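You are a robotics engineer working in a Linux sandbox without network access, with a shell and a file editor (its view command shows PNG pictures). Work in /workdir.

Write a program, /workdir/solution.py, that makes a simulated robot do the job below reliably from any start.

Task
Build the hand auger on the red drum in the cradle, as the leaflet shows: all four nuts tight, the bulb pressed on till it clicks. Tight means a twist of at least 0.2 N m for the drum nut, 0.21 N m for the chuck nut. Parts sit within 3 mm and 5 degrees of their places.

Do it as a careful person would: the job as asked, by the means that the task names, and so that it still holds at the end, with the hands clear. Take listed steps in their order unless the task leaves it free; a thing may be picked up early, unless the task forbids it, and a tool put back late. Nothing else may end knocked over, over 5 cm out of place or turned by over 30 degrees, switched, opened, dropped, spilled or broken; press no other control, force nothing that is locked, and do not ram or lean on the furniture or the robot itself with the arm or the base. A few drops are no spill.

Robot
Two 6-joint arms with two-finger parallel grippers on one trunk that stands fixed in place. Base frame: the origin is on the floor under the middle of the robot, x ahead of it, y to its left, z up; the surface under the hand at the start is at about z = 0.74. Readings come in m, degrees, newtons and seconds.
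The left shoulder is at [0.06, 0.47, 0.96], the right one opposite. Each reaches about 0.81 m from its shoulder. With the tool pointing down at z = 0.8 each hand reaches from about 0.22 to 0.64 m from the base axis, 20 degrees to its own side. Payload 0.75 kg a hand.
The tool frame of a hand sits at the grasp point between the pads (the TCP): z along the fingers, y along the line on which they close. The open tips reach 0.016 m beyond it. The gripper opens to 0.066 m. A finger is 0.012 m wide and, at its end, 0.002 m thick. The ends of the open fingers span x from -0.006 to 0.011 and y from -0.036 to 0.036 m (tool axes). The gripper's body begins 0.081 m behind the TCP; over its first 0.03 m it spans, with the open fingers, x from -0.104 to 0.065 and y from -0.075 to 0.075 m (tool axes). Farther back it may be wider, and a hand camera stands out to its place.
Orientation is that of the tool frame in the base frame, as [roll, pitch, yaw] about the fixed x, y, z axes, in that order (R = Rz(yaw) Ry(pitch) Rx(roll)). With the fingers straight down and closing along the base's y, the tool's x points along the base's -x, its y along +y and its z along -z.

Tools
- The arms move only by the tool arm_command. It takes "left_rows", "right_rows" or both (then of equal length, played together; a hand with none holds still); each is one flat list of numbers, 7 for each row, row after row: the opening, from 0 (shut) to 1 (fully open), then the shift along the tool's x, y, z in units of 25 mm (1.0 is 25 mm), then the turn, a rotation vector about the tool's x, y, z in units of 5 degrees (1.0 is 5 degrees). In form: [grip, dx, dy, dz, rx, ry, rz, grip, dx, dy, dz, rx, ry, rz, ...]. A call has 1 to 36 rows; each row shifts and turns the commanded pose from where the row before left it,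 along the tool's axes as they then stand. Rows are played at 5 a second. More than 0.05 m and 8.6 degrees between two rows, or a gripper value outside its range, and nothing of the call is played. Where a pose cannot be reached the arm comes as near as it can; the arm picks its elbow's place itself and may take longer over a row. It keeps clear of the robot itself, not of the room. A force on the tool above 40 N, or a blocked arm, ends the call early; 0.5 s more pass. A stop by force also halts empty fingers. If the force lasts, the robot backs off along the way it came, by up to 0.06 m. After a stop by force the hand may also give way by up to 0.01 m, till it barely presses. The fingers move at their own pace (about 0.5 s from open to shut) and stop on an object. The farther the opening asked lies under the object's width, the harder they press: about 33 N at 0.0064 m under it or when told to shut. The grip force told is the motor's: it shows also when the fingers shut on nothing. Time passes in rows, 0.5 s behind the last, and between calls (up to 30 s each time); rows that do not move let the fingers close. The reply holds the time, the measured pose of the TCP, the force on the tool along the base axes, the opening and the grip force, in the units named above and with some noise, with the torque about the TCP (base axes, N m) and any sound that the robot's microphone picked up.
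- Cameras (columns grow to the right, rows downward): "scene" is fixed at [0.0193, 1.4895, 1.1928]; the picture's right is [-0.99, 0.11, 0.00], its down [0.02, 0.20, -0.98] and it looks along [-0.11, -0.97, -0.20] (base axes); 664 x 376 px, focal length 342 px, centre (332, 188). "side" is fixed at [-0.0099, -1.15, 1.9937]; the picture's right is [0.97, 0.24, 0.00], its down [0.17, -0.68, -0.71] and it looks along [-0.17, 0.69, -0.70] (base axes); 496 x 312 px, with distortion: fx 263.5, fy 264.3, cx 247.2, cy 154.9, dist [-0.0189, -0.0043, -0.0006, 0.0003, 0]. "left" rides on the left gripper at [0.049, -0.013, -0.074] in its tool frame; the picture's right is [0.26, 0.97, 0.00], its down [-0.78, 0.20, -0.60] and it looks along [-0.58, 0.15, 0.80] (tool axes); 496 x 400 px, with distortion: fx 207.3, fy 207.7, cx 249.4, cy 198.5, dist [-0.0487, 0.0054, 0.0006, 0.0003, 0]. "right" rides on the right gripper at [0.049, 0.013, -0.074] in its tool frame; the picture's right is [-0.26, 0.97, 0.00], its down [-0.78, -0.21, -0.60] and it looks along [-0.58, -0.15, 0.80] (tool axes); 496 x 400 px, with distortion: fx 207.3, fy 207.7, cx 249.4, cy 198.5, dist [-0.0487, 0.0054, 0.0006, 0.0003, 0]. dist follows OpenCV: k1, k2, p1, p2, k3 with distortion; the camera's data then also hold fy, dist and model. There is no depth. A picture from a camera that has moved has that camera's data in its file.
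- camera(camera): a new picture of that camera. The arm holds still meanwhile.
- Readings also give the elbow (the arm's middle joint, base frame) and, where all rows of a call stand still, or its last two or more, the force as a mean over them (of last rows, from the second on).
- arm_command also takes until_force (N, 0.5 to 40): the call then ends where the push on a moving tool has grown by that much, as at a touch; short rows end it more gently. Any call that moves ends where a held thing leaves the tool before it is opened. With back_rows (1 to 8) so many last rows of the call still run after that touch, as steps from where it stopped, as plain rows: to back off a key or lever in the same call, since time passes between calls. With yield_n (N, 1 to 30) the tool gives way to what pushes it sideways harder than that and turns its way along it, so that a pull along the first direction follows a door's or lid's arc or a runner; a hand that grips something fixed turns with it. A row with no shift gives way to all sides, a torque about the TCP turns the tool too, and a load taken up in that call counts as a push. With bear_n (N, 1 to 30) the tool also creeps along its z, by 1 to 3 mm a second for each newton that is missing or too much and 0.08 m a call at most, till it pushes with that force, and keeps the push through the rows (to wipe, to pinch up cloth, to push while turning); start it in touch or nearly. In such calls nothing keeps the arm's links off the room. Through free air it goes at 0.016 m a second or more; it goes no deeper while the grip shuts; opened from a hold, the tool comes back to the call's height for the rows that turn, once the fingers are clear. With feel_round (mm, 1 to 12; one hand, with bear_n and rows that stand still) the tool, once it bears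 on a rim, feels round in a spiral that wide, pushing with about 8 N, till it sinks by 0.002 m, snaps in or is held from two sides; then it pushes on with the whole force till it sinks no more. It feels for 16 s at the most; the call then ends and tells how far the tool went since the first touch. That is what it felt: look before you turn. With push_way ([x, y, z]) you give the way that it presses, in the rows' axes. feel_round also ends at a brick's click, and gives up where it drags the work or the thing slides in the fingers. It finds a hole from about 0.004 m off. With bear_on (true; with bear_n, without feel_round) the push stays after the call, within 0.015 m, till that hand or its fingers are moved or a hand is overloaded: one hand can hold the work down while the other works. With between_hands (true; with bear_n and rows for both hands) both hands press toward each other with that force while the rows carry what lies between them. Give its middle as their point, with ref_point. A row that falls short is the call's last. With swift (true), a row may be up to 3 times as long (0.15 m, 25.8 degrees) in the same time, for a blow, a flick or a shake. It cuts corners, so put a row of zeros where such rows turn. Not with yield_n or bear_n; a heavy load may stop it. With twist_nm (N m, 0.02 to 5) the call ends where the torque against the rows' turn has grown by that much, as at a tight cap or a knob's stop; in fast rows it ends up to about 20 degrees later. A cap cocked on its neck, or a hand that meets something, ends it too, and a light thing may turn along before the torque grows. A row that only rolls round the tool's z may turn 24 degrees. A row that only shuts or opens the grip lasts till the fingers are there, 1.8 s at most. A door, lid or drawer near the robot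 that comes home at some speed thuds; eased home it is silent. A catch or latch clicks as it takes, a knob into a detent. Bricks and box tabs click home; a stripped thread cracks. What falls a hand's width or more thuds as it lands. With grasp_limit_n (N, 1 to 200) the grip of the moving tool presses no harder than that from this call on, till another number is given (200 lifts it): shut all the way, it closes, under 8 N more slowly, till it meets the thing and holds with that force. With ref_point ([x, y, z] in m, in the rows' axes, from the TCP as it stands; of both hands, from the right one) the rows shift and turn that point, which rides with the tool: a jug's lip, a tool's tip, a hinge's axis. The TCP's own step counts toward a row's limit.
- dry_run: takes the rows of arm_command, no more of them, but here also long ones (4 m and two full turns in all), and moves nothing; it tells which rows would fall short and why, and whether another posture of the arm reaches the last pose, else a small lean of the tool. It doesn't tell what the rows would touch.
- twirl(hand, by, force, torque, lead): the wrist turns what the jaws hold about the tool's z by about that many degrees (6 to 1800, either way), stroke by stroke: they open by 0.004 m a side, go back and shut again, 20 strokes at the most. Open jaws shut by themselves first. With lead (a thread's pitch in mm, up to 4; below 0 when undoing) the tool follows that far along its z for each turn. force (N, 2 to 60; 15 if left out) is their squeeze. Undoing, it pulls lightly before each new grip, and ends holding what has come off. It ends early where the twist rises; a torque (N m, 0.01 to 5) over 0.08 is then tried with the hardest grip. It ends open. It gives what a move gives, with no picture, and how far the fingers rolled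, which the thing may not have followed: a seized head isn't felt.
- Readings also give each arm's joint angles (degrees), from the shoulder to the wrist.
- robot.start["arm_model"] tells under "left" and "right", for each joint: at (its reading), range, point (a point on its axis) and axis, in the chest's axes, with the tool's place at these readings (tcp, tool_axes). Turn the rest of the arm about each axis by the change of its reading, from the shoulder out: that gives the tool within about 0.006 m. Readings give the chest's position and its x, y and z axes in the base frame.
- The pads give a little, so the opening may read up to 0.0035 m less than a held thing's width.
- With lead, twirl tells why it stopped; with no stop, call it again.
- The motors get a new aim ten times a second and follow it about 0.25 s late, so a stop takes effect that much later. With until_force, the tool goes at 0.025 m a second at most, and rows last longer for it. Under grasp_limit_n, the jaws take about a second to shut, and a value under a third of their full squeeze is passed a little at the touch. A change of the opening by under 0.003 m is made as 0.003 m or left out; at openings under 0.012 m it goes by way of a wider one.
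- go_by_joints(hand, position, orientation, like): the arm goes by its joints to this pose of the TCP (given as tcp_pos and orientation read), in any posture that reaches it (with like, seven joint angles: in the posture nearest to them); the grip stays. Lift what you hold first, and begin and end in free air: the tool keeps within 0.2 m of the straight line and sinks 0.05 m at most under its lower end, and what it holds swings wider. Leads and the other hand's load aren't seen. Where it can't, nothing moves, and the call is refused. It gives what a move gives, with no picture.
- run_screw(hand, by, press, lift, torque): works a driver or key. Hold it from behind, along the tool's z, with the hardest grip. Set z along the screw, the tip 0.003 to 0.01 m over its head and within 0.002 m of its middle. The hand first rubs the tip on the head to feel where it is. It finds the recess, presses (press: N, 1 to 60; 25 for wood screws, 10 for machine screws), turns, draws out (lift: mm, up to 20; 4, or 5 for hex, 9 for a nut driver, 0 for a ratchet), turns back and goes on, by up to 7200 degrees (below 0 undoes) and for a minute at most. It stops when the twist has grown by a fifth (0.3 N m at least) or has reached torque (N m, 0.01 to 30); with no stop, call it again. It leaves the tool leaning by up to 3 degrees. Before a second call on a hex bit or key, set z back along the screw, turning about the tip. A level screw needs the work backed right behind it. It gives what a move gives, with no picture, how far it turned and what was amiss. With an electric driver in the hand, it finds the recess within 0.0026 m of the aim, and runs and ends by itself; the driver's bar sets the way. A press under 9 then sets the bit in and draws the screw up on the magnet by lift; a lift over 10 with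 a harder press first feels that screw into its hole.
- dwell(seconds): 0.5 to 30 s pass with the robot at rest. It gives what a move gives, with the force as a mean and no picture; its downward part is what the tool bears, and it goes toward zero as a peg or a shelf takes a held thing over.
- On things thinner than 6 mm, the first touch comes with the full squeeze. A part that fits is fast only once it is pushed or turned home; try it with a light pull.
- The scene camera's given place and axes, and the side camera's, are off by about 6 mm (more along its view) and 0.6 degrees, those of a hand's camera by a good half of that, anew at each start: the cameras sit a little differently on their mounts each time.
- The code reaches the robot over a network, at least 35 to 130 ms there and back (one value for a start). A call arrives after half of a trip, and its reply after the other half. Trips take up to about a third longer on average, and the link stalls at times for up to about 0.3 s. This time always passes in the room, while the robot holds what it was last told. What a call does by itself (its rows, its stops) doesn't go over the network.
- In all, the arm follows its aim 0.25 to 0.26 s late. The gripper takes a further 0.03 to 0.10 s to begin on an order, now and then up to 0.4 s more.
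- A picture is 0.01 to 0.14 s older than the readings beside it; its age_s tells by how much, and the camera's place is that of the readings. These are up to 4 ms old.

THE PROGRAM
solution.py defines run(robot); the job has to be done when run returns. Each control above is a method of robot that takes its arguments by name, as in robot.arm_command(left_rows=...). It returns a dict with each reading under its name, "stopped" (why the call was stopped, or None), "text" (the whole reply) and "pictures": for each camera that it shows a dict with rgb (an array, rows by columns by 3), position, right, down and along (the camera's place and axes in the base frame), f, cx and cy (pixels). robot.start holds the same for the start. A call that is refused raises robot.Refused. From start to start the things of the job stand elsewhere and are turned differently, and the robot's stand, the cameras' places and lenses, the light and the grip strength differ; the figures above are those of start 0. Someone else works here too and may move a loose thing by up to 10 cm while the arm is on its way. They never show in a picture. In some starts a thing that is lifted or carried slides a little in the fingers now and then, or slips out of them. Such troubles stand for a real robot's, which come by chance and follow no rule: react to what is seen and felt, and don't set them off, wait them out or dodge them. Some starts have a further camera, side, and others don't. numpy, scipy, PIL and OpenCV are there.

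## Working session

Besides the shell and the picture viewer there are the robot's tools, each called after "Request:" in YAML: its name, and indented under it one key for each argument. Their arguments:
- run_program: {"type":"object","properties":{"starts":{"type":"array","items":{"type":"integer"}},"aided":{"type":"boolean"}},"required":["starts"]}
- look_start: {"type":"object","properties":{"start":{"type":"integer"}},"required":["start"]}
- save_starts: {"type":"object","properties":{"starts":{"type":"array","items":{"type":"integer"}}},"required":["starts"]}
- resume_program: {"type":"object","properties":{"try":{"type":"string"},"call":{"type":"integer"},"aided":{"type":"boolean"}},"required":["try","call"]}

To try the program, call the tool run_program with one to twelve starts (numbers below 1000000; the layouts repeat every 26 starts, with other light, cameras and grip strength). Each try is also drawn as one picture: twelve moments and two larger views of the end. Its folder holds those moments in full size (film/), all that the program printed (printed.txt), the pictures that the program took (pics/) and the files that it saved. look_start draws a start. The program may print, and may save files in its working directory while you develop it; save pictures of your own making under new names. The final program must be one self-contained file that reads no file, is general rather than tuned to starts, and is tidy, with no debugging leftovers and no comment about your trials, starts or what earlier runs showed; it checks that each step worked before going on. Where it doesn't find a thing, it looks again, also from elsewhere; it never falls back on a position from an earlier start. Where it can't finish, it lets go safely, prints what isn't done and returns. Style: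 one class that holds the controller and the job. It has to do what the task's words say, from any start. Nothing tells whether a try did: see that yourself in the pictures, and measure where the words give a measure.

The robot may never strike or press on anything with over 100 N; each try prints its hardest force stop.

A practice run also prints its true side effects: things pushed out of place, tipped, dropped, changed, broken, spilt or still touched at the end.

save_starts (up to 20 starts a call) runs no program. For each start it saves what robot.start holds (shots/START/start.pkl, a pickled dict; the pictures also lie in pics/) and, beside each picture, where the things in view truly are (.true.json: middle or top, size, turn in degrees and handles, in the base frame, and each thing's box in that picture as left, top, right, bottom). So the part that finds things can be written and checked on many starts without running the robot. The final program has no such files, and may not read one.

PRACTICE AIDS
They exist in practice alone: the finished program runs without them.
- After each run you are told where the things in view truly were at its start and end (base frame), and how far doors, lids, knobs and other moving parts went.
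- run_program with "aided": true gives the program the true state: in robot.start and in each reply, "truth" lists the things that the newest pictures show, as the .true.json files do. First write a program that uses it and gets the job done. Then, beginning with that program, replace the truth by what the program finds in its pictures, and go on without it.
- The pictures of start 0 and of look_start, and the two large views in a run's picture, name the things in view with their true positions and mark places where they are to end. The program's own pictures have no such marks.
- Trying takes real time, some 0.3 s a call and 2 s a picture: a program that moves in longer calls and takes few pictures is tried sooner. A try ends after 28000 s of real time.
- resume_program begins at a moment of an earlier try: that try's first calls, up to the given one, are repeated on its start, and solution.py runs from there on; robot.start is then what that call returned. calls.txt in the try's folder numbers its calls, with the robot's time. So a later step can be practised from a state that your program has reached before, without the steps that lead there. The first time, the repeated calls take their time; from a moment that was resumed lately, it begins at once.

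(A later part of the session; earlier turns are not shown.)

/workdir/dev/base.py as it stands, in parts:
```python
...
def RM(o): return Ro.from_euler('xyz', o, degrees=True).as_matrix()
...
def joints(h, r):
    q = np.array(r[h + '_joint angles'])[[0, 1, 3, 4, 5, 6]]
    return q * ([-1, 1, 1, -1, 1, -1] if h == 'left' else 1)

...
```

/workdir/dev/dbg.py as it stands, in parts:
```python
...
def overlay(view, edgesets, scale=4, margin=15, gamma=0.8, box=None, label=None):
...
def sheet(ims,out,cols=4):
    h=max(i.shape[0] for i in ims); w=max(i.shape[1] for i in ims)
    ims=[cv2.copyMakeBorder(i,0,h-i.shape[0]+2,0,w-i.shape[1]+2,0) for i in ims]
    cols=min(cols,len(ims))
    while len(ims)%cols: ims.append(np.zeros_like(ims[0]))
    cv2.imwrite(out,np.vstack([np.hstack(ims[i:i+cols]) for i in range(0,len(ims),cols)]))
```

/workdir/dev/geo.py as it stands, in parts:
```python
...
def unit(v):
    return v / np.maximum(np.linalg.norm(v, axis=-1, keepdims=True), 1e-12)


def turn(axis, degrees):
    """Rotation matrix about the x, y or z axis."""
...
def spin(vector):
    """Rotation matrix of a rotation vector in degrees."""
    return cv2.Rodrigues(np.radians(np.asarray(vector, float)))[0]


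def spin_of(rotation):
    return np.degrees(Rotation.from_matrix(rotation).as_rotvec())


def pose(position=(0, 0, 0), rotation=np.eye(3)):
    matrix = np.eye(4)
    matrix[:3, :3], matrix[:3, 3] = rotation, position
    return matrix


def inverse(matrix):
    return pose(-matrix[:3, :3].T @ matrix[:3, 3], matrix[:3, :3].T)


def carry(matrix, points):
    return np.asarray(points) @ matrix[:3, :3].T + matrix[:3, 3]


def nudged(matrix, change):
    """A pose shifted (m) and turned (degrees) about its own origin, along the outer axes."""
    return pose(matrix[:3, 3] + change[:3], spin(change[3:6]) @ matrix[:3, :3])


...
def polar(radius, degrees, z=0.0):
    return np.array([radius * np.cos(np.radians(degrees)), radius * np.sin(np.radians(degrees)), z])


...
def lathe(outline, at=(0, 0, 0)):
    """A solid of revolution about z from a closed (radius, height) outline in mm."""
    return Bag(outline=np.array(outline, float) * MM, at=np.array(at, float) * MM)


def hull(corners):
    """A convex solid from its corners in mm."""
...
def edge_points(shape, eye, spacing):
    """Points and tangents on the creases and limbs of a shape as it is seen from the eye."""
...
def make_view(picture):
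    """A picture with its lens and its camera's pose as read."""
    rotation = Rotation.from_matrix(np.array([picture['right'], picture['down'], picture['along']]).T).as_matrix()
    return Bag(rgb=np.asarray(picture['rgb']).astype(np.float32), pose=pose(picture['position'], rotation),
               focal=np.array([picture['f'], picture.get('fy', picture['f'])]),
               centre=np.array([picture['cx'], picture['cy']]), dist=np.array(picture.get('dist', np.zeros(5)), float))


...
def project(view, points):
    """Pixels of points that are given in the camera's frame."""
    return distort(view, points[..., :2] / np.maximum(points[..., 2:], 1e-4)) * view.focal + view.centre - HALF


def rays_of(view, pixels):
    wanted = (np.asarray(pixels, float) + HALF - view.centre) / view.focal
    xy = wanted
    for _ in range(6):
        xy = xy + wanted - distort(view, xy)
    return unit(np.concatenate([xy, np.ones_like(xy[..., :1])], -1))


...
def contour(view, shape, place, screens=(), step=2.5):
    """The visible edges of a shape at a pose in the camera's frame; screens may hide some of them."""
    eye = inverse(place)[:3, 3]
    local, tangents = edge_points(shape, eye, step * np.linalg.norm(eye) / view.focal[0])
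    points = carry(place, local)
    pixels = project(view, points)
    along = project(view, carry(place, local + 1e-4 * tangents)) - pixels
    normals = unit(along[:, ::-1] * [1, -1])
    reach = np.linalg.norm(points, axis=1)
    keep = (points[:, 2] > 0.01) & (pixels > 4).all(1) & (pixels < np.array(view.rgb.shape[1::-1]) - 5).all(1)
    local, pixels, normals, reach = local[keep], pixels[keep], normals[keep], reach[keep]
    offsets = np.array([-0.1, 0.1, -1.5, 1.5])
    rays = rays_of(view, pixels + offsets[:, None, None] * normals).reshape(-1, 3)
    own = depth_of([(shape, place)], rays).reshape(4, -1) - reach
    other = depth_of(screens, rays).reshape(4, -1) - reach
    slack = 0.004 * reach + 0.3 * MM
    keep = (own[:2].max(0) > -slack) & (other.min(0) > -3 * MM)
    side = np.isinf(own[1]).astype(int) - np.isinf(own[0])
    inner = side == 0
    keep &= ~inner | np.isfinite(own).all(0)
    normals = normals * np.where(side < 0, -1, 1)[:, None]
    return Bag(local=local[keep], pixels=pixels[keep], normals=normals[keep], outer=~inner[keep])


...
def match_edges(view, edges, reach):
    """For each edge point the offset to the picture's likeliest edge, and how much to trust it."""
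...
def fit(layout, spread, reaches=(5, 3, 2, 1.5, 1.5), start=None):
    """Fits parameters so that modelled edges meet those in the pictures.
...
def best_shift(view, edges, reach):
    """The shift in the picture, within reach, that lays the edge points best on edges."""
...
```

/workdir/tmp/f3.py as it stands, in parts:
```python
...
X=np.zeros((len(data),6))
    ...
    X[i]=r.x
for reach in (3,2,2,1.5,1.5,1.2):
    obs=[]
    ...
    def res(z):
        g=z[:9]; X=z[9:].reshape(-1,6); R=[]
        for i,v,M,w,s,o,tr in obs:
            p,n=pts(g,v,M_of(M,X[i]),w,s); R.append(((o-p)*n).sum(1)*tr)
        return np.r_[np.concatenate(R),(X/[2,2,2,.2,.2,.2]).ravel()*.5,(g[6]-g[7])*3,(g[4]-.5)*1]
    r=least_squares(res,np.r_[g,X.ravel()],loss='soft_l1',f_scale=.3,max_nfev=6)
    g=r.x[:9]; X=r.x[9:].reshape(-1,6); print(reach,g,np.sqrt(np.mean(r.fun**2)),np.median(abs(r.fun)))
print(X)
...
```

View /workdir/tmp/v.png

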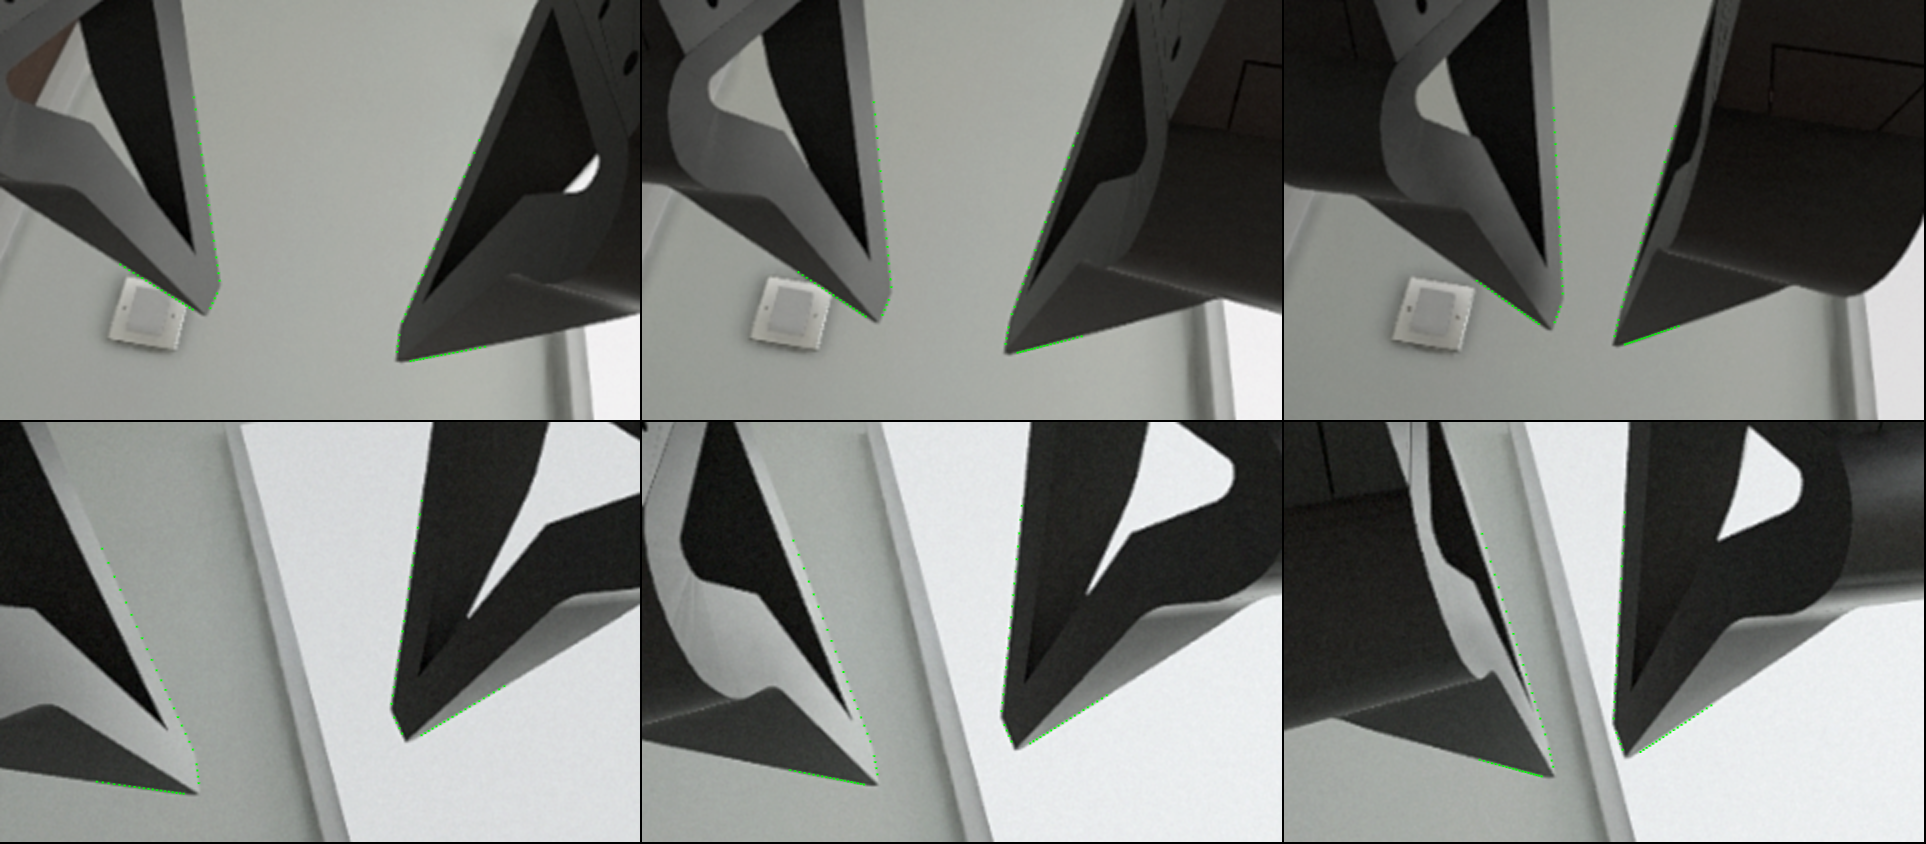

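```bash
cd /workdir; python - <<'E'
s=open('tmp/f3.py').read()
s=s.replace("""    r=least_squares(res,np.r_[g,X.ravel()],loss='soft_l1',f_scale=.3,max_nfev=6)
    g=r.x[:9]; X=r.x[9:].reshape(-1,6); print(reach,g,np.sqrt(np.mean(r.fun**2)),np.median(abs(r.fun)))""",
"""    z=np.r_[g,X.ravel()]
    for it in range(2):
        f=res(z); J=np.array([(res(z+1e-3*e)-f)/1e-3 for e in np.eye(len(z))]).T
        d=np.zeros(len(z))
        for k in range(8):
            w=1/(1+((f+J@d)/.4)**2); w[-74:]=1
            d=-np.linalg.solve(J.T@(J*w[:,None])+1e-4*np.eye(len(z)),J.T@(w*f))
        z=z+d
    f=res(z); g=z[:9]; X=z[9:].reshape(-1,6); print(reach,g,np.sqrt(np.mean(f**2)),np.median(abs(f)))""").replace("(3,2,2,1.5,1.5,1.2)","(3,2,1.5,1.2)").replace("[2,2,2,.2,.2,.2]","[2,2,3,.2,.2,.2]")
open('tmp/f3.py','w').write(s)
E
time python tmp/f3.py
```

```text
3 [ -3.0677   6.6242 -16.0829  13.9177   1.8793  17.6955   0.0689  -0.0292   3.6018] 0.544481178999089 0.1392357423581746
2 [ -3.0872   6.6425 -16.1223  13.8637   1.909   17.833    0.0305  -0.0539   3.5976] 0.28625666365535657 0.13687176801572526
1.5 [ -3.0931   6.6486 -16.1144  13.8619   1.907   17.8481   0.0209  -0.053    3.5922] 0.2771544440641113 0.13538064795874677
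1.2 [ -3.0932   6.651  -16.1134  13.8644   1.9098  17.8476   0.0161  -0.0533   3.5916] 0.27557205821059794 0.1359598393776255
[[ 0.0521 -2.9654 -2.8504 -0.0621 -0.0338 -0.6119]
 [-1.8795  0.9588 -3.1031  0.4075 -0.064   0.0511]
 [ 6.0618 -0.1342 -9.3618 -0.2948  0.1606 -0.0413]
 [-2.7354 -1.4078  1.1349  0.1318  0.2973  0.2048]
 [ 2.4291 -3.1175 -3.9855  0.121   0.0895  0.4401]
 [ 0.317   0.665  -1.6864 -0.0481 -0.1344  0.56  ]
 [ 0.0115 -0.6023 -4.8528 -0.1056 -0.2179 -0.0718]
 [-1.3086  1.6059 -6.8421  0.06    0.0189  0.2034]
 [ 0.0787 -0.4205 -5.6701  0.0041 -0.174   0.0465]
 [-6.1582 -3.4976  2.7748 -0.0036 -0.0831  0.2106]
 [ 2.4372 -2.2589 -1.8319  0.2904  0.0132 -0.0325]
 [ 0.6952 -5.1815 -3.5042  0.3143  0.0184 -0.171 ]]
[[ 48.6212 -15.4734 -77.5752]
 [ 46.9033  13.6162 -76.1037]
 [ 52.5638 -13.6445 -79.9741]
 [ 46.8235  12.5312 -73.1117]
 [ 50.8328 -15.9892 -77.384 ]
 [ 49.6926  13.8281 -76.2017]
 [ 48.1657 -13.1718 -78.0618]
 [ 48.219   13.9466 -81.4826]
 [ 48.4713 -14.0885 -79.262 ]
 [ 42.7668  10.1175 -71.0349]
 [ 51.0224 -15.4304 -76.5838]
 [ 49.8112   7.9439 -76.2877]]
real	0m14.822s
user	0m15.477s
sys	0m0.408s
```

```bash
cd /workdir; python - <<'E'
s=open('dev/geo.py').read()
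s=s.replace("""    local, pixels, normals, reach = local[keep], pixels[keep], normals[keep], reach[keep]
""","""    index = np.flatnonzero(keep)
    local, pixels, normals, reach = local[keep], pixels[keep], normals[keep], reach[keep]
""").replace("outer=~inner[keep])","outer=~inner[keep], index=index[keep])")
open('dev/geo.py','w').write(s)
E
cat > dev/shapefit.py <<'E'
from geo import *; from dbg import *; from base import RM
FINGER=[[hull([(x,s*y,z) for x,y,z in [(-3.1,0,16),(6.65,0,16),(-3.1,1.9,16),(6.65,1.9,16),(-27,6.6,-50),(22,6.6,-50),(-27,31,-50),(20,31,-50)]]),
         hull([(x,s*y,z) for x,z in [(12,-24),(27,-33),(32,-42),(30,-51),(24,-75),(-22,-75),(-27,-50)] for y in (3.6+(-20-z)*.1,34)])] for s in (1,-1)]
def fingers(M,opening):  # M: camera in tool
    return [(f,inverse(M)@pose([0,s*opening/2,0])) for f,s in zip(FINGER,(1,-1))]
def fit_shape(make,p,sp,items,spose,reaches=(3,2,1.5,1.5),verbose=True,step=2.5):
    """items: list of Bag(view, place, screens); per-item 6dof pose"""
    p=np.array(p,float); p0=p.copy(); sp=np.array(sp,float); spose=np.array(spose,float); n=len(p)
    for it in items:
        if not hasattr(it,'x'): it.x=np.zeros(6); it.place0=it.place
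    for reach in reaches:
        S=make(p); SV=[make(p+0.002*e) for e in np.eye(n)]; rows=[]
        for it in items:
            it.place=nudged(it.place0,it.x)
            E=contour(it.view,S,it.place,it.screens,step); it.edges=E
            off,tr=match_edges(it.view,E,reach); eye=inverse(it.place)[:3,3]; spc=step*np.linalg.norm(eye)/it.view.focal[0]
            base=edge_points(S,eye,spc)[0]; Js=[]
            for s in SV:
                q=edge_points(s,eye,spc)[0]
                Js.append(((project(it.view,carry(it.place,q[E.index]))-E.pixels)*E.normals).sum(1)/0.002 if len(q)==len(base) and abs(q-base).max()<1e-4 else 0*off)
            Jp=[((project(it.view,carry(nudged(it.place0,it.x+1e-3*spose*e),E.local))-E.pixels)*E.normals).sum(1)/1e-3 for e in np.eye(6)]
            rows.append((np.array(Js).T*sp,np.array(Jp).T,off,tr*np.where(E.outer,1,.4)))
        N=n+6*len(items); d=np.zeros(N)
        for sc in np.array([1,.6,.4,.3,.3])*reach:
            H=np.eye(N); b=-np.r_[(p-p0)/sp,np.concatenate([it.x/spose for it in items])]; rs=[]
            for k,(Js,Jp,off,w) in enumerate(rows):
                ix=np.r_[0:n,n+6*k:n+6*k+6]; J=np.c_[Js,Jp]; r=off-J@d[ix]; ww=w/(1+(r/sc)**2)**2; rs.append(np.median(abs(r[w>.3])) if (w>.3).any() else 9)
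                H[np.ix_(ix,ix)]+=J.T@(J*ww[:,None]); b[ix]+=J.T@(ww*off)
            d=np.linalg.solve(H,b)
        p=p+d[:n]*sp
        for k,it in enumerate(items): it.x=it.x+d[n+6*k:n+6*k+6]*spose; it.place=nudged(it.place0,it.x); it.res=rs[k]
        if verbose: print(reach,p,'med',np.median(rs).round(3),np.max(rs).round(2))
    S=make(p)
    for it in items: it.edges=contour(it.view,S,it.place,it.screens,step)
    return p
def aim(view,place,shift):
    """turn a pose about the camera so that its origin moves by shift pixels"""
    c=place[:3,3]; a=unit(c); b=rays_of(view,project(view,c)+shift)
    return pose(rotation=spin(np.degrees(np.cross(a,b))))@place
def lug(R,s,e,w,z0,z1,az):
    pts=[(R-2.5,w),(R-2.5,-w)]+[(s+e*np.cos(a),e*np.sin(a)) for a in np.radians([-90,-45,0,45,90])]
    return hull([turn('z',az)@[x,y,z] for x,y in pts for z in (z0,z1)])
def drum(p):
    R,Ri,H,Hi,s,e,w,t,sr,sh=p
    return [lathe([(0,-H),(R,-H),(R,0),(Ri,0),(Ri,-Hi),(0,-Hi)])]+[lug(R,s,e,w,-t,0,a) for a in (0,120,240)]+[lathe([(0,0),(sr,0),(sr,sh-.7),(sr-.7,sh),(0,sh)],polar(s,a)) for a in (0,120,240)]
E
cat > tmp/d1.py <<'E'
import sys,time; sys.path.insert(0,'dev')
from shapefit import *
mounts=pickle.load(open('tmp/mounts.pkl','rb'))
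p=[68,65.5,18,15,82,9,12,6,3,18]
items=[]
for si,st in enumerate((0,7,8,11,17,20)):
  log,pics=pickle.load(open(f'runs/010_start{st}/log.pkl','rb'))
  D=[t for q in pics for t in q['truth'] if t['name']=='auger drum'][0]['centre']; D=pose([D[0]-.012,D[1],.803])
  for q in pics:
    if q['tag']!='drum': continue
    h=q['hand']; v=make_view(q['pic']); M=mounts[2*si+(h=='right')]
    T=pose(q['last'][h+'_tcp_pos'],RM(q['last'][h+'_orientation']))
    pl=inverse(T@M)@D; sc=fingers(M,.066)
    E=contour(v,drum(p),pl,sc,5); sh,score=best_shift(v,E,35); pl=aim(v,pl,sh)
    r=fit(lambda x:[(v,drum(p),nudged(pl,x),sc)],[.01,.01,.015,4,4,4],(6,4,3,2))
    items.append(Bag(view=v,place=nudged(pl,r.x),screens=sc,st=st,h=h,T=T,M=M,D=D,last=q['last'],qc=q['qc'],score=r.score))
  print(st,[round(i.score,2) for i in items if i.st==st],flush=True)
pickle.dump(items,open('tmp/ditems.pkl','wb'))
sub=[i for i in items if i.score>.4][::6]
p=fit_shape(drum,p,[2,2,3,3,.01,2,2,2,.5,2],sub,[.01,.01,.01,3,3,3],(3,2,2,1.5,1.5))
sheet([overlay(i.view,[i.edges],480) for i in sub[:12]],'tmp/v.png')
E
time python tmp/d1.py
```

```text
0 [0.74, 0.77, 0.63, 0.72, 0.72, 0.69, 0.77, 0.73, 0.71, 0.67, 0.65, 0.67, 0.74, 0.74, 0.72, 0.75, 0.73, 0.78, 0.77, 0.73, 0.76, 0.77, 0.75, 0.73, 0.73, 0.79, 0.0, 0.0, 0.0, 0.0, 0.0, 0.0, 0.0, 0.0, 0.0, 0.0]
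7 [0.69, 0.64, 0.61, 0.62, 0.63, 0.63, 0.63, 0.64, 0.62, 0.57, 0.61, 0.6, 0.63, 0.69, 0.63, 0.62, 0.6, 0.63, 0.65, 0.74, 0.6, 0.61, 0.62, 0.61, 0.76, 0.77, 0.71, 0.72, 0.71, 0.72, 0.74, 0.75, 0.74, 0.74, 0.73, 0.74]
8 [0.75, 0.74, 0.77, 0.76, 0.78, 0.78, 0.73, 0.71, 0.8, 0.73, 0.74, 0.76, 0.73, 0.8, 0.75, 0.69, 0.72, 0.69, 0.7, 0.8, 0.81, 0.73, 0.77, 0.74, 0.75, 0.76, 0.7, 0.72, 0.71, 0.71, 0.71, 0.77, 0.74, 0.75, 0.75, 0.74]
11 [0.61, 0.61, 0.61, 0.68, 0.66, 0.69, 0.61, 0.65, 0.61, 0.63, 0.65, 0.63, 0.64, 0.62, 0.66, 0.75, 0.73, 0.75, 0.62, 0.62, 0.58, 0.72, 0.66, 0.66, 0.81, 0.76, 0.76, 0.75, 0.75, 0.75, 0.74, 0.76, 0.72, 0.75, 0.74, 0.73]
17 [0.76, 0.78, 0.7, 0.74, 0.73, 0.73, 0.77, 0.74, 0.73, 0.73, 0.72, 0.7, 0.75, 0.78, 0.76, 0.75, 0.81, 0.78, 0.8, 0.77, 0.77, 0.77, 0.77, 0.79, 0.44, 0.0, 0.0, 0.0, 0.0, 0.0, 0.0, 0.0, 0.0, 0.0, 0.0, 0.0]
20 [0.69, 0.66, 0.7, 0.72, 0.7, 0.69, 0.69, 0.71, 0.71, 0.72, 0.7, 0.71, 0.69, 0.71, 0.7, 0.71, 0.73, 0.74, 0.7, 0.7, 0.71, 0.71, 0.71, 0.71, 0.73, 0.71, 0.75, 0.72, 0.72, 0.73, 0.69, 0.65, 0.67, 0.73, 0.75, 0.74]
3 [66.8843 65.2648 19.2954 18.5384 82.0012  9.6491 11.8283  6.2472  2.6364 17.3862] med 0.453 0.91
2 [66.8817 64.8192 18.8079 17.8794 82.0005  9.6507 11.8569  5.7353  2.652  17.8845] med 0.336 0.6
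2 [66.8923 64.8145 18.6521 17.9586 82.0005  9.6295 11.8616  5.7563  2.6232 18.1094] med 0.365 0.74
1.5 [66.9786 64.755  18.3829 17.7197 82.0005  9.671  11.8979  5.5507  2.6316 18.2578] med 0.353 0.69
1.5 [66.9935 64.7739 18.3658 17.7276 82.0005  9.6849 11.8909  5.5507  2.6333 18.2858] med 0.367 0.79
real	1m13.041s
user	1m9.158s
sys	0m3.988s
```

View /workdir/tmp/v.png

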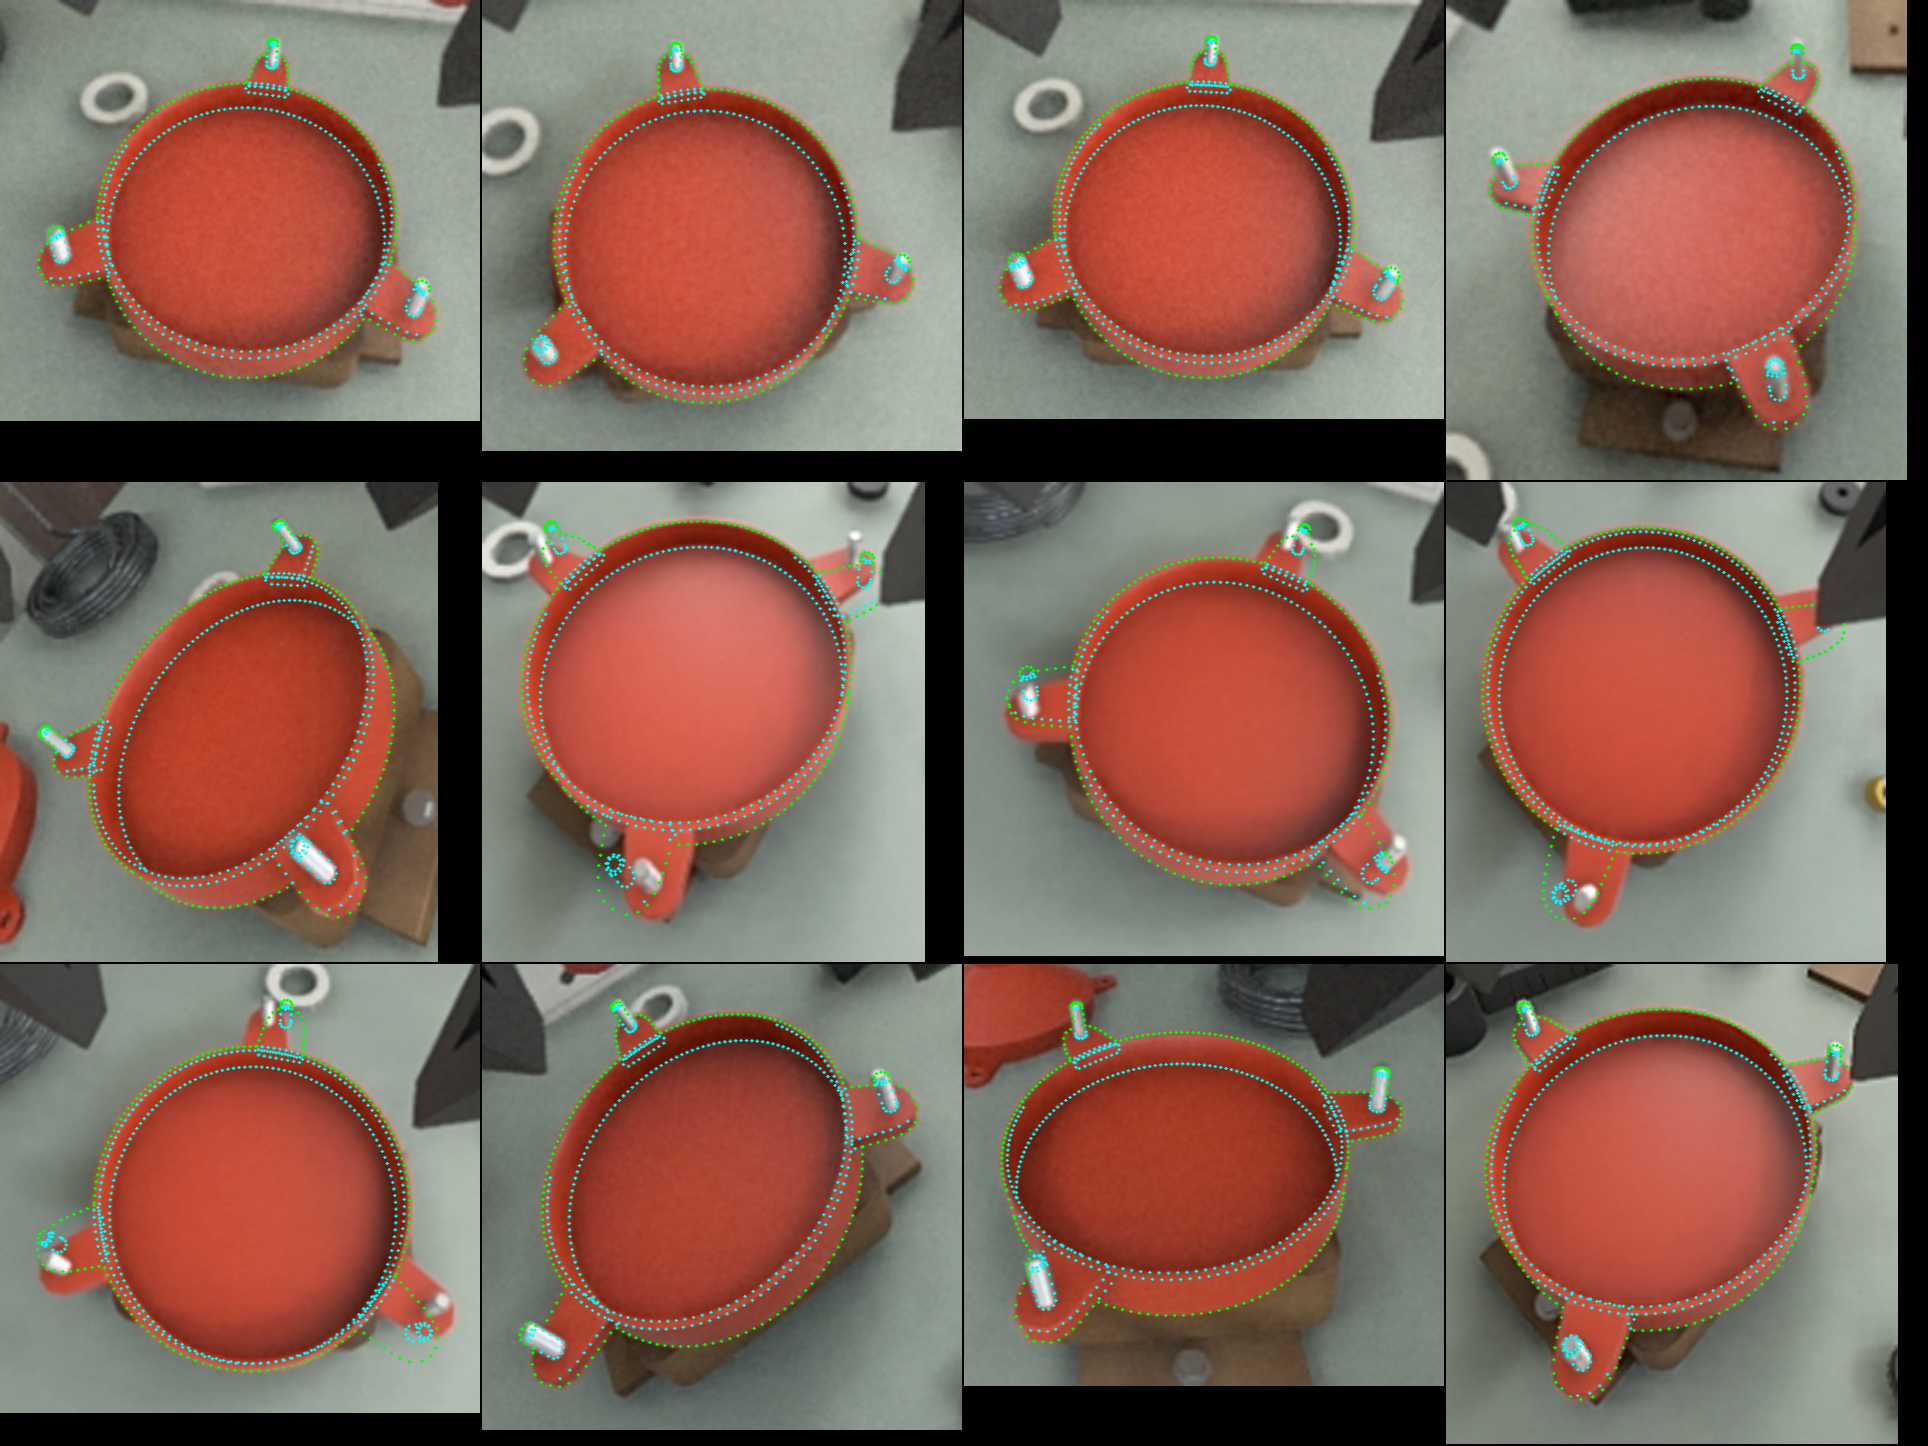

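```bash
cd /workdir; python - <<'E'
import sys; sys.path.insert(0,'dev')
from base import *
for st in (0,17):
  log,pics=pickle.load(open(f'runs/010_start{st}/log.pkl','rb'))
  prev=None;n=0
  for l in log:
    if l['h']!='right': continue
    q=joints('right',l['r']); e=l['qc']-q
    extra=[x for x in l['r']['text'].split('\n') if not x.split(':')[0].startswith(('clock','left','right','chest'))]
    if abs(e).max()>4 or extra or l['r']['stopped']:
        if n==0: print('prev',prev)
        print(st,l['tag'],l['qc'].round(1),q,l['r']['stopped'],extra); n+=1
        if n>1: break
    prev=(l['qc'].round(1),q)
E
```

```text
prev (array([ 49.8,  -6.6, 114.7, -88.6,  38.2, 100.3]), array([ 49.6,  -7.7, 114.8, -88. ,  37.9, 100. ]))
0 big [  36.8   42.9   57.6 -143.2  -56.6  158.9] [ 36.8  42.5  57.7  36.5  56.7 -20.7] None []
0 big [  46.1   33.9   71.8 -165.9  -40.1  128.3] [  43.8   38.3   68.1  151.4  -14.6 -174.9] None []
prev (array([ 49.8,  -6.6, 114.7, -88.6,  38.2, 100.3]), array([ 49.5,  -7.6, 114.8, -88.3,  37.7, 100.3]))
17 big [  36.8   42.9   57.6 -143.2  -56.6  158.9] [ 37.   42.2  58.7  37.   56.1 -21.1] None []
17 big [  46.1   33.9   71.8 -165.9  -40.1  128.3] [  43.8   38.2   67.9  152.2  -15.1 -175.5] None []
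```

```bash
cd /workdir; sed -i 's/pts=\[(R-2.5,w),(R-2.5,-w)\]/pts=[(R-1.3,w),(R-1.3,-w)]/' dev/shapefit.py; cat > tmp/d2.py <<'E'
import sys,time; sys.path.insert(0,'dev')
from shapefit import *
items=[i for i in pickle.load(open('tmp/ditems.pkl','rb')) if i.score>.5]
p=[67,64.8,18.4,16,82,9.7,11.9,5.6,2.7,18.3]
S=drum(p)
for it in items:
    best=None
    for yaw in (-12,-8,-4,0,4,8,12):
        pl=it.place@pose(rotation=turn('z',yaw)); E=contour(it.view,S,pl,it.screens,4); off,tr=match_edges(it.view,E,2); sc=(tr*(abs(off)<1.5))[E.outer].mean()
        if best is None or sc>best[0]: best=(sc,pl)
    pl=best[1]
    r=fit(lambda x:[(it.view,S,nudged(pl,x),it.screens)],[.01,.01,.015,4,4,4],(4,3,2))
    it.place=nudged(pl,r.x); it.score=r.score
print(np.sort([i.score for i in items]).round(2))
p=fit_shape(drum,p,[2,2,3,3,.01,2,2,2,.5,2],items,[.01,.01,.01,3,3,3],(2,1.5,1.5))
pickle.dump(items,open('tmp/ditems2.pkl','wb'))
E
time python tmp/d2.py
cat > tmp/d3.py <<'E'
import sys,time; sys.path.insert(0,'dev')
from shapefit import *
from base import joints
items=pickle.load(open('tmp/ditems2.pkl','rb'))
for it in items:
    if it.st not in (7,8): continue
    Tt=it.D@inverse(it.place)@inverse(it.M)
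    dR=Tt[:3,:3]@it.T[:3,:3].T
    print(it.st,it.h[0],joints(it.h,it.last).round(0),'dp',((Tt-it.T)[:3,3]*1000).round(1),'rot base',spin_of(dR).round(1),'tool',(it.T[:3,:3].T@spin_of(dR)).round(1))
E
python tmp/d3.py
```

```text
[0.74 0.76 0.76 0.76 0.76 0.76 0.76 0.76 0.77 0.77 0.77 0.78 0.78 0.78 0.78 0.78 0.78 0.78 0.78 0.79 0.79 0.79 0.79 0.79 0.79 0.79 0.79 0.79 0.8  0.8  0.8
 0.8  0.8  0.8  0.8  0.8  0.8  0.8  0.8  0.8  0.8  0.8  0.81 0.81 0.81 0.81 0.81 0.81 0.81 0.81 0.81 0.81 0.81 0.81 0.81 0.81 0.82 0.82 0.82 0.82 0.82 0.82
 0.82 0.82 0.82 0.82 0.82 0.82 0.82 0.82 0.82 0.82 0.82 0.82 0.82 0.83 0.83 0.83 0.83 0.83 0.83 0.83 0.83 0.83 0.83 0.83 0.83 0.83 0.83 0.83 0.83 0.83 0.83
 0.83 0.83 0.83 0.83 0.83 0.83 0.83 0.83 0.83 0.83 0.84 0.84 0.84 0.84 0.84 0.84 0.84 0.84 0.84 0.84 0.84 0.84 0.84 0.84 0.84 0.84 0.84 0.84 0.84 0.84 0.84
 0.84 0.84 0.84 0.84 0.84 0.84 0.84 0.84 0.84 0.84 0.85 0.85 0.85 0.85 0.85 0.85 0.85 0.85 0.85 0.85 0.85 0.85 0.85 0.85 0.85 0.85 0.85 0.85 0.85 0.85 0.86
 0.86 0.86 0.86 0.86 0.86 0.86 0.86 0.86 0.86 0.86 0.86 0.86 0.86 0.86 0.86 0.86 0.86 0.87 0.87 0.87 0.87 0.87 0.87 0.87 0.87 0.88 0.88 0.88 0.88 0.88 0.88
 0.88 0.88 0.88 0.89 0.89 0.9  0.9  0.92]
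2 [66.8258 64.7943 18.7014 17.7162 82.0007  9.6597 11.6797  5.6438  2.7073 18.7362] med 0.35 0.57
1.5 [66.8562 64.6997 18.505  17.5991 82.0003  9.6533 11.6976  5.5305  2.683  19.3903] med 0.342 0.53
1.5 [66.8731 64.7125 18.4758 17.6136 82.0005  9.6611 11.7052  5.5148  2.6232 19.8811] med 0.345 0.54
7 l [-46.  32.  53.   2.  91. -31.] dp [ 0.7  9.9 -1.5] rot base [ 0.3 -0.3 -5.9] tool [ 0.2 -0.2  5.9]
7 l [-53.  23.  78.  13.  68. -47.] dp [ 2.7  5.8 -1.1] rot base [ 2.2 -0.5 -6. ] tool [-0.5 -0.2  6.4]
7 l [-46.  38.  47.   3.  90. -66.] dp [ 0.5  7.3 -1. ] rot base [ 0.6 -0.3 -5.9] tool [ 0.  -0.2  6. ]
7 l [-46.  22.  81.   5.  66.  16.] dp [ 1.3  4.9 -2.5] rot base [ 1.9 -0.9 -6.1] tool [-0.6  0.4  6.4]
7 l [-46.  22.  81.   5.  66.  16.] dp [ 1.5  5.5 -2.8] rot base [ 1.7 -0.8 -6.1] tool [-0.5  0.3  6.4]
7 l [-46.  20.  81.   5.  66.  16.] dp [ 1.4  6.5 -3.3] rot base [ 1.6 -1.1 -6.1] tool [-0.5  0.   6.4]
7 l [-41.  29.  65.  -3.  79.   4.] dp [-0.5  5.4 -2. ] rot base [ 1.1 -0.9 -6.1] tool [-0.7  0.4  6.2]
7 l [-38.  24.  72.  -7.  76.   9.] dp [ 0.   3.9 -2.2] rot base [ 1.3 -0.9 -6.2] tool [-0.6  1.   6.3]
7 l [-44.  27.  62.   0.  84. -15.] dp [-0.5  9.8 -3.5] rot base [ 0.4 -1.  -6. ] tool [-0.1 -0.5  6.1]
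7 l [-50.  24.  71.   8.  74. -63.] dp [ 1.9  6.7 -1.5] rot base [ 1.6 -0.6 -5.9] tool [-0.2 -0.3  6.1]
7 l [-50.  24.  72.   8.  74. -63.] dp [ 2.5  7.2 -1.4] rot base [ 1.4 -0.3 -6. ] tool [-0.1 -0.   6.2]
7 l [-50.  22.  72.   8.  74. -64.] dp [ 2.3  7.5 -1.3] rot base [ 1.6 -0.6 -5.9] tool [-0.1 -0.1  6.2]
7 l [-44.  22.  76.   2.  70.  21.] dp [ 0.9  4.6 -2.3] rot base [ 1.9 -0.9 -6.1] tool [-0.4  0.7  6.3]
7 l [-46.  44.  31.   2. 102. -74.] dp [ 0.3  8.1 -1.2] rot base [ 0.6 -0.2 -5.6] tool [-0.1 -0.2  5.6]
7 l [-41.  43.  44.  -0.  95.  65.] dp [ 0.8  5.5 -0.8] rot base [ 0.6  0.1 -5.7] tool [0.2 0.7 5.7]
7 l [-43.  42.  44.   0.  95.  14.] dp [ 0.5  5.1 -0.1] rot base [ 0.8  0.1 -5.9] tool [-0.5  0.7  5.9]
7 l [-43.  45.  41.   0.  97.  14.] dp [1.9 2.5 0.6] rot base [ 1.5  0.9 -5.9] tool [-0.4  1.8  5.8]
7 l [-43.  42.  42.  -0.  96.  13.] dp [-0.8  7.6 -0.9] rot base [ 0.2 -0.4 -5.8] tool [-0.5 -0.   5.8]
7 l [-39.  30.  66.  -7.  78.   2.] dp [-0.4  4.1 -1.7] rot base [ 1.2 -0.8 -6.2] tool [-0.8  0.9  6.3]
7 l [-45.  34.  48.   1.  93. -25.] dp [-0.2 10.7 -2. ] rot base [ 0.  -0.6 -5.9] tool [ 0.2 -0.4  5.9]
7 l [-46.  38.  44.   2.  94. -56.] dp [-0.   9.7 -0.9] rot base [ 0.2 -0.5 -5.8] tool [ 0.3 -0.3  5.8]
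7 l [-44.  42.  42.   1.  94. -41.] dp [ 0.3  6.9 -1.1] rot base [ 0.4 -0.1 -5.9] tool [-0.2 -0.   5.9]
7 l [-44.  44.  41.   1.  95. -41.] dp [ 1.   6.7 -0.6] rot base [ 0.1  0.3 -6. ] tool [-0.1  0.2  6. ]
7 l [-44.  41.  44.   0.  93. -42.] dp [ 0.3  8.  -1.1] rot base [ 0.3 -0.3 -6. ] tool [-0.1 -0.2  6. ]
7 r [56. 30. 77. -5. 40. 23.] dp [ 5.3 -3.  -8.2] rot base [-3.9  0.3  0.9] tool [ 2.1  2.8 -2. ]
7 r [ 49.  44.  39.   9.  79. -34.] dp [ 4.4 -4.9 -6.6] rot base [-4.4  0.9  0.6] tool [-0.5  4.4 -0.7]
7 r [ 66.  46.  48. -25.  64.  34.] dp [ 8.6 -6.6 -2.8] rot base [-3.8 -0.3 -0.9] tool [ 3.1  2.1 -1.2]
7 r [ 64.  44.  49. -18.  65.  84.] dp [ 7.9 -4.4 -4.2] rot base [-4.1 -0.2 -0.7] tool [ 3.8 -1.2 -1.2]
7 r [ 64.  44.  48. -17.  66.  84.] dp [ 7.7 -4.1 -4.1] rot base [-4.2 -0.2 -0.6] tool [ 3.8 -1.2 -1.2]
7 r [ 64.  41.  49. -18.  65.  84.] dp [ 7.5 -3.3 -4.3] rot base [-4.2 -0.2 -0.8] tool [ 3.9 -1.3 -1.2]
7 r [49. 42. 56. 16. 56. -1.] dp [ 2.  -3.3 -8.8] rot base [-3.8  0.8  1.6] tool [ 1.5  3.7 -1.5]
7 r [50. 26. 79. 13. 44. 16.] dp [ 1.4 -1.3 -9.3] rot base [-3.9  0.7  1.8] tool [ 2.3  3.1 -2. ]
7 r [ 61.  41.  63. -20.  49.  -9.] dp [ 8.5 -5.3 -4.3] rot base [-4.2 -0.3 -0.2] tool [ 0.7  3.8 -1.8]
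7 r [ 42.  46.  46.  25.  69. -65.] dp [ 1.5 -3.3 -7.5] rot base [-4.1  1.1  2. ] tool [-2.8  3.7 -1.1]
7 r [ 42.  49.  45.  25.  70. -65.] dp [ 1.2 -3.8 -7.8] rot base [-4.1  0.9  1.9] tool [-2.5  3.8 -1. ]
7 r [ 42.  47.  45.  24.  70. -65.] dp [ 1.5 -3.2 -8.1] rot base [-4.   1.1  1.7] tool [-2.6  3.6 -0.8]
8 l [-46.  32.  53.   3.  91. -31.] dp [-1.7  8.  -1.4] rot base [-3.7  0.6  0.2] tool [ 3.7 -0.4 -0.6]
8 l [-53.  23.  78.  13.  68. -48.] dp [-0.8  2.8 -1.6] rot base [-2.6  0.7  0.6] tool [ 2.4  0.4 -1.3]
8 l [-46.  38.  48.   3.  89. -66.] dp [-1.7  3.7 -0.8] rot base [-2.9  0.7  0.5] tool [ 2.4  1.6 -0.8]
8 l [-46.  21.  81.   4.  66.  16.] dp [-0.9  2.8 -2.4] rot base [-2.8  0.4  0.8] tool [ 1.4 -2.2 -1.4]
8 l [-45.  22.  80.   5.  67.  16.] dp [-0.9  2.7 -2.1] rot base [-2.8  0.4  0.8] tool [ 1.4 -2.2 -1.3]
8 l [-45.  19.  82.   4.  66.  16.] dp [-0.7  2.8 -2.6] rot base [-2.8  0.3  0.8] tool [ 1.3 -2.2 -1.4]
8 l [-41.  29.  65.  -3.  79.   4.] dp [-2.   2.9 -1.3] rot base [-2.7  0.3  0.9] tool [ 2.  -1.8 -1.1]
8 l [-38.  24.  72.  -7.  76.   9.] dp [-1.4  2.4 -1.3] rot base [-2.7  0.3  0.8] tool [ 1.9 -1.8 -0.9]
8 l [-44.  26.  63.   0.  84. -15.] dp [-2.6  5.4 -2.5] rot base [-3.2  0.2  0.6] tool [ 2.8 -1.4 -0.9]
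8 l [-50.  24.  71.   8.  74. -63.] dp [-0.5  3.5 -0.8] rot base [-2.9  0.9  0.5] tool [ 2.5  1.4 -1.2]
8 l [-50.  25.  71.   8.  74. -63.] dp [-0.6  3.9 -0.7] rot base [-3.   1.   0.5] tool [ 2.5  1.5 -1.2]
8 l [-50.  22.  72.   8.  74. -64.] dp [-0.4  4.4 -1. ] rot base [-3.1  1.   0.5] tool [ 2.6  1.5 -1.3]
8 l [-44.  22.  76.   2.  70.  21.] dp [-1.2  2.8 -2.2] rot base [-2.8  0.3  0.8] tool [ 1.3 -2.3 -1.3]
8 l [-46.  44.  31.   2. 102. -74.] dp [-2.4  4.5 -1.4] rot base [-2.8  0.5  0.1] tool [ 2.2  1.8 -0.3]
8 l [-41.  43.  44.  -0.  95.  65.] dp [-0.6  1.7 -0.5] rot base [-2.3  0.5  0.7] tool [-0.1 -2.3 -0.6]
8 l [-43.  43.  42.   0.  96.  14.] dp [-2.   3.  -0.8] rot base [-2.7  0.4  0.5] tool [ 1.8 -2.1 -0.5]
8 l [-42.  44.  42.   0.  96.  14.] dp [-0.5 -0.1  0.4] rot base [-1.8  0.9  0.6] tool [ 1.8 -1.  -0.6]
8 l [-43.  42.  43.  -0.  96.  14.] dp [-1.1  2.3 -0.6] rot base [-2.4  0.6  0.5] tool [ 1.8 -1.7 -0.5]
8 l [-38.  30.  66.  -7.  78.   2.] dp [-2.1  3.2 -0.9] rot base [-3.   0.1  0.8] tool [ 2.3 -1.9 -0.9]
8 l [-45.  34.  50.   1.  92. -25.] dp [-1.9  6.7 -1.4] rot base [-3.5  0.5  0.4] tool [ 3.4 -0.8 -0.6]
8 l [-46.  38.  45.   2.  93. -56.] dp [-2.9  4.9 -1.1] rot base [-3.1  0.3  0.3] tool [ 3.   0.8 -0.6]
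8 l [-44.  41.  43.   1.  94. -41.] dp [-1.2  4.7 -0.7] rot base [-3.2  0.8  0.4] tool [ 3.2  0.6 -0.5]
8 l [-44.  44.  42.   1.  94. -41.] dp [-0.6  3.5 -0.3] rot base [-3.   0.9  0.4] tool [ 3.   0.8 -0.4]
8 l [-44.  41.  44.   0.  93. -41.] dp [-1.2  4.3 -1. ] rot base [-3.   0.6  0.4] tool [ 3.1  0.5 -0.5]
8 r [57. 30. 77. -5. 40. 23.] dp [ 3.  -0.9  3.6] rot base [ 2.7  2.9 -2.4] tool [-1.9  0.3  4.2]
8 r [ 49.  44.  38.   9.  79. -35.] dp [0.7 0.1 5.3] rot base [ 2.8  3.  -0.9] tool [-2.8 -2.4  2.1]
8 r [ 66.  47.  46. -24.  65.  33.] dp [ 0.3 -1.7  0.4] rot base [ 2.   3.5 -2. ] tool [-2.3  1.9  3.3]
8 r [ 65.  44.  47. -18.  66.  84.] dp [0.5 0.4 2.5] rot base [ 1.9  3.3 -2.2] tool [0.  2.8 3.5]
8 r [ 64.  44.  48. -17.  66.  84.] dp [0.6 0.4 2.6] rot base [ 1.9  3.3 -2.1] tool [0.  2.8 3.4]
8 r [ 64.  41.  49. -17.  66.  84.] dp [0.1 1.2 2.2] rot base [ 1.9  3.3 -2. ] tool [0.1 2.7 3.4]
8 r [49. 42. 55. 15. 56. -1.] dp [ 2.2 -0.4  6.1] rot base [ 3.2  2.8 -1.8] tool [-3.1 -0.9  3.3]
8 r [51. 27. 78. 13. 44. 16.] dp [2.7 0.4 5.5] rot base [ 3.   2.7 -2.3] tool [-2.5 -0.1  3.9]
8 r [ 61.  41.  62. -20.  49. -10.] dp [ 3. -3.  2.] rot base [ 2.6  3.4 -2.2] tool [-2.5 -0.6  4.1]
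8 r [ 42.  46.  46.  25.  69. -65.] dp [2.5 0.3 8.6] rot base [ 2.9  2.8 -1.3] tool [-1.1 -3.2  2.5]
8 r [ 42.  49.  46.  25.  70. -65.] dp [2.7 0.3 8.6] rot base [ 3.   2.7 -1.5] tool [-1.  -3.4  2.5]
8 r [ 42.  46.  47.  25.  68. -66.] dp [2.3 0.5 8.4] rot base [ 3.   2.7 -1.5] tool [-0.9 -3.3  2.6]
real	0m50.311s
user	0m49.236s
sys	0m1.244s
```

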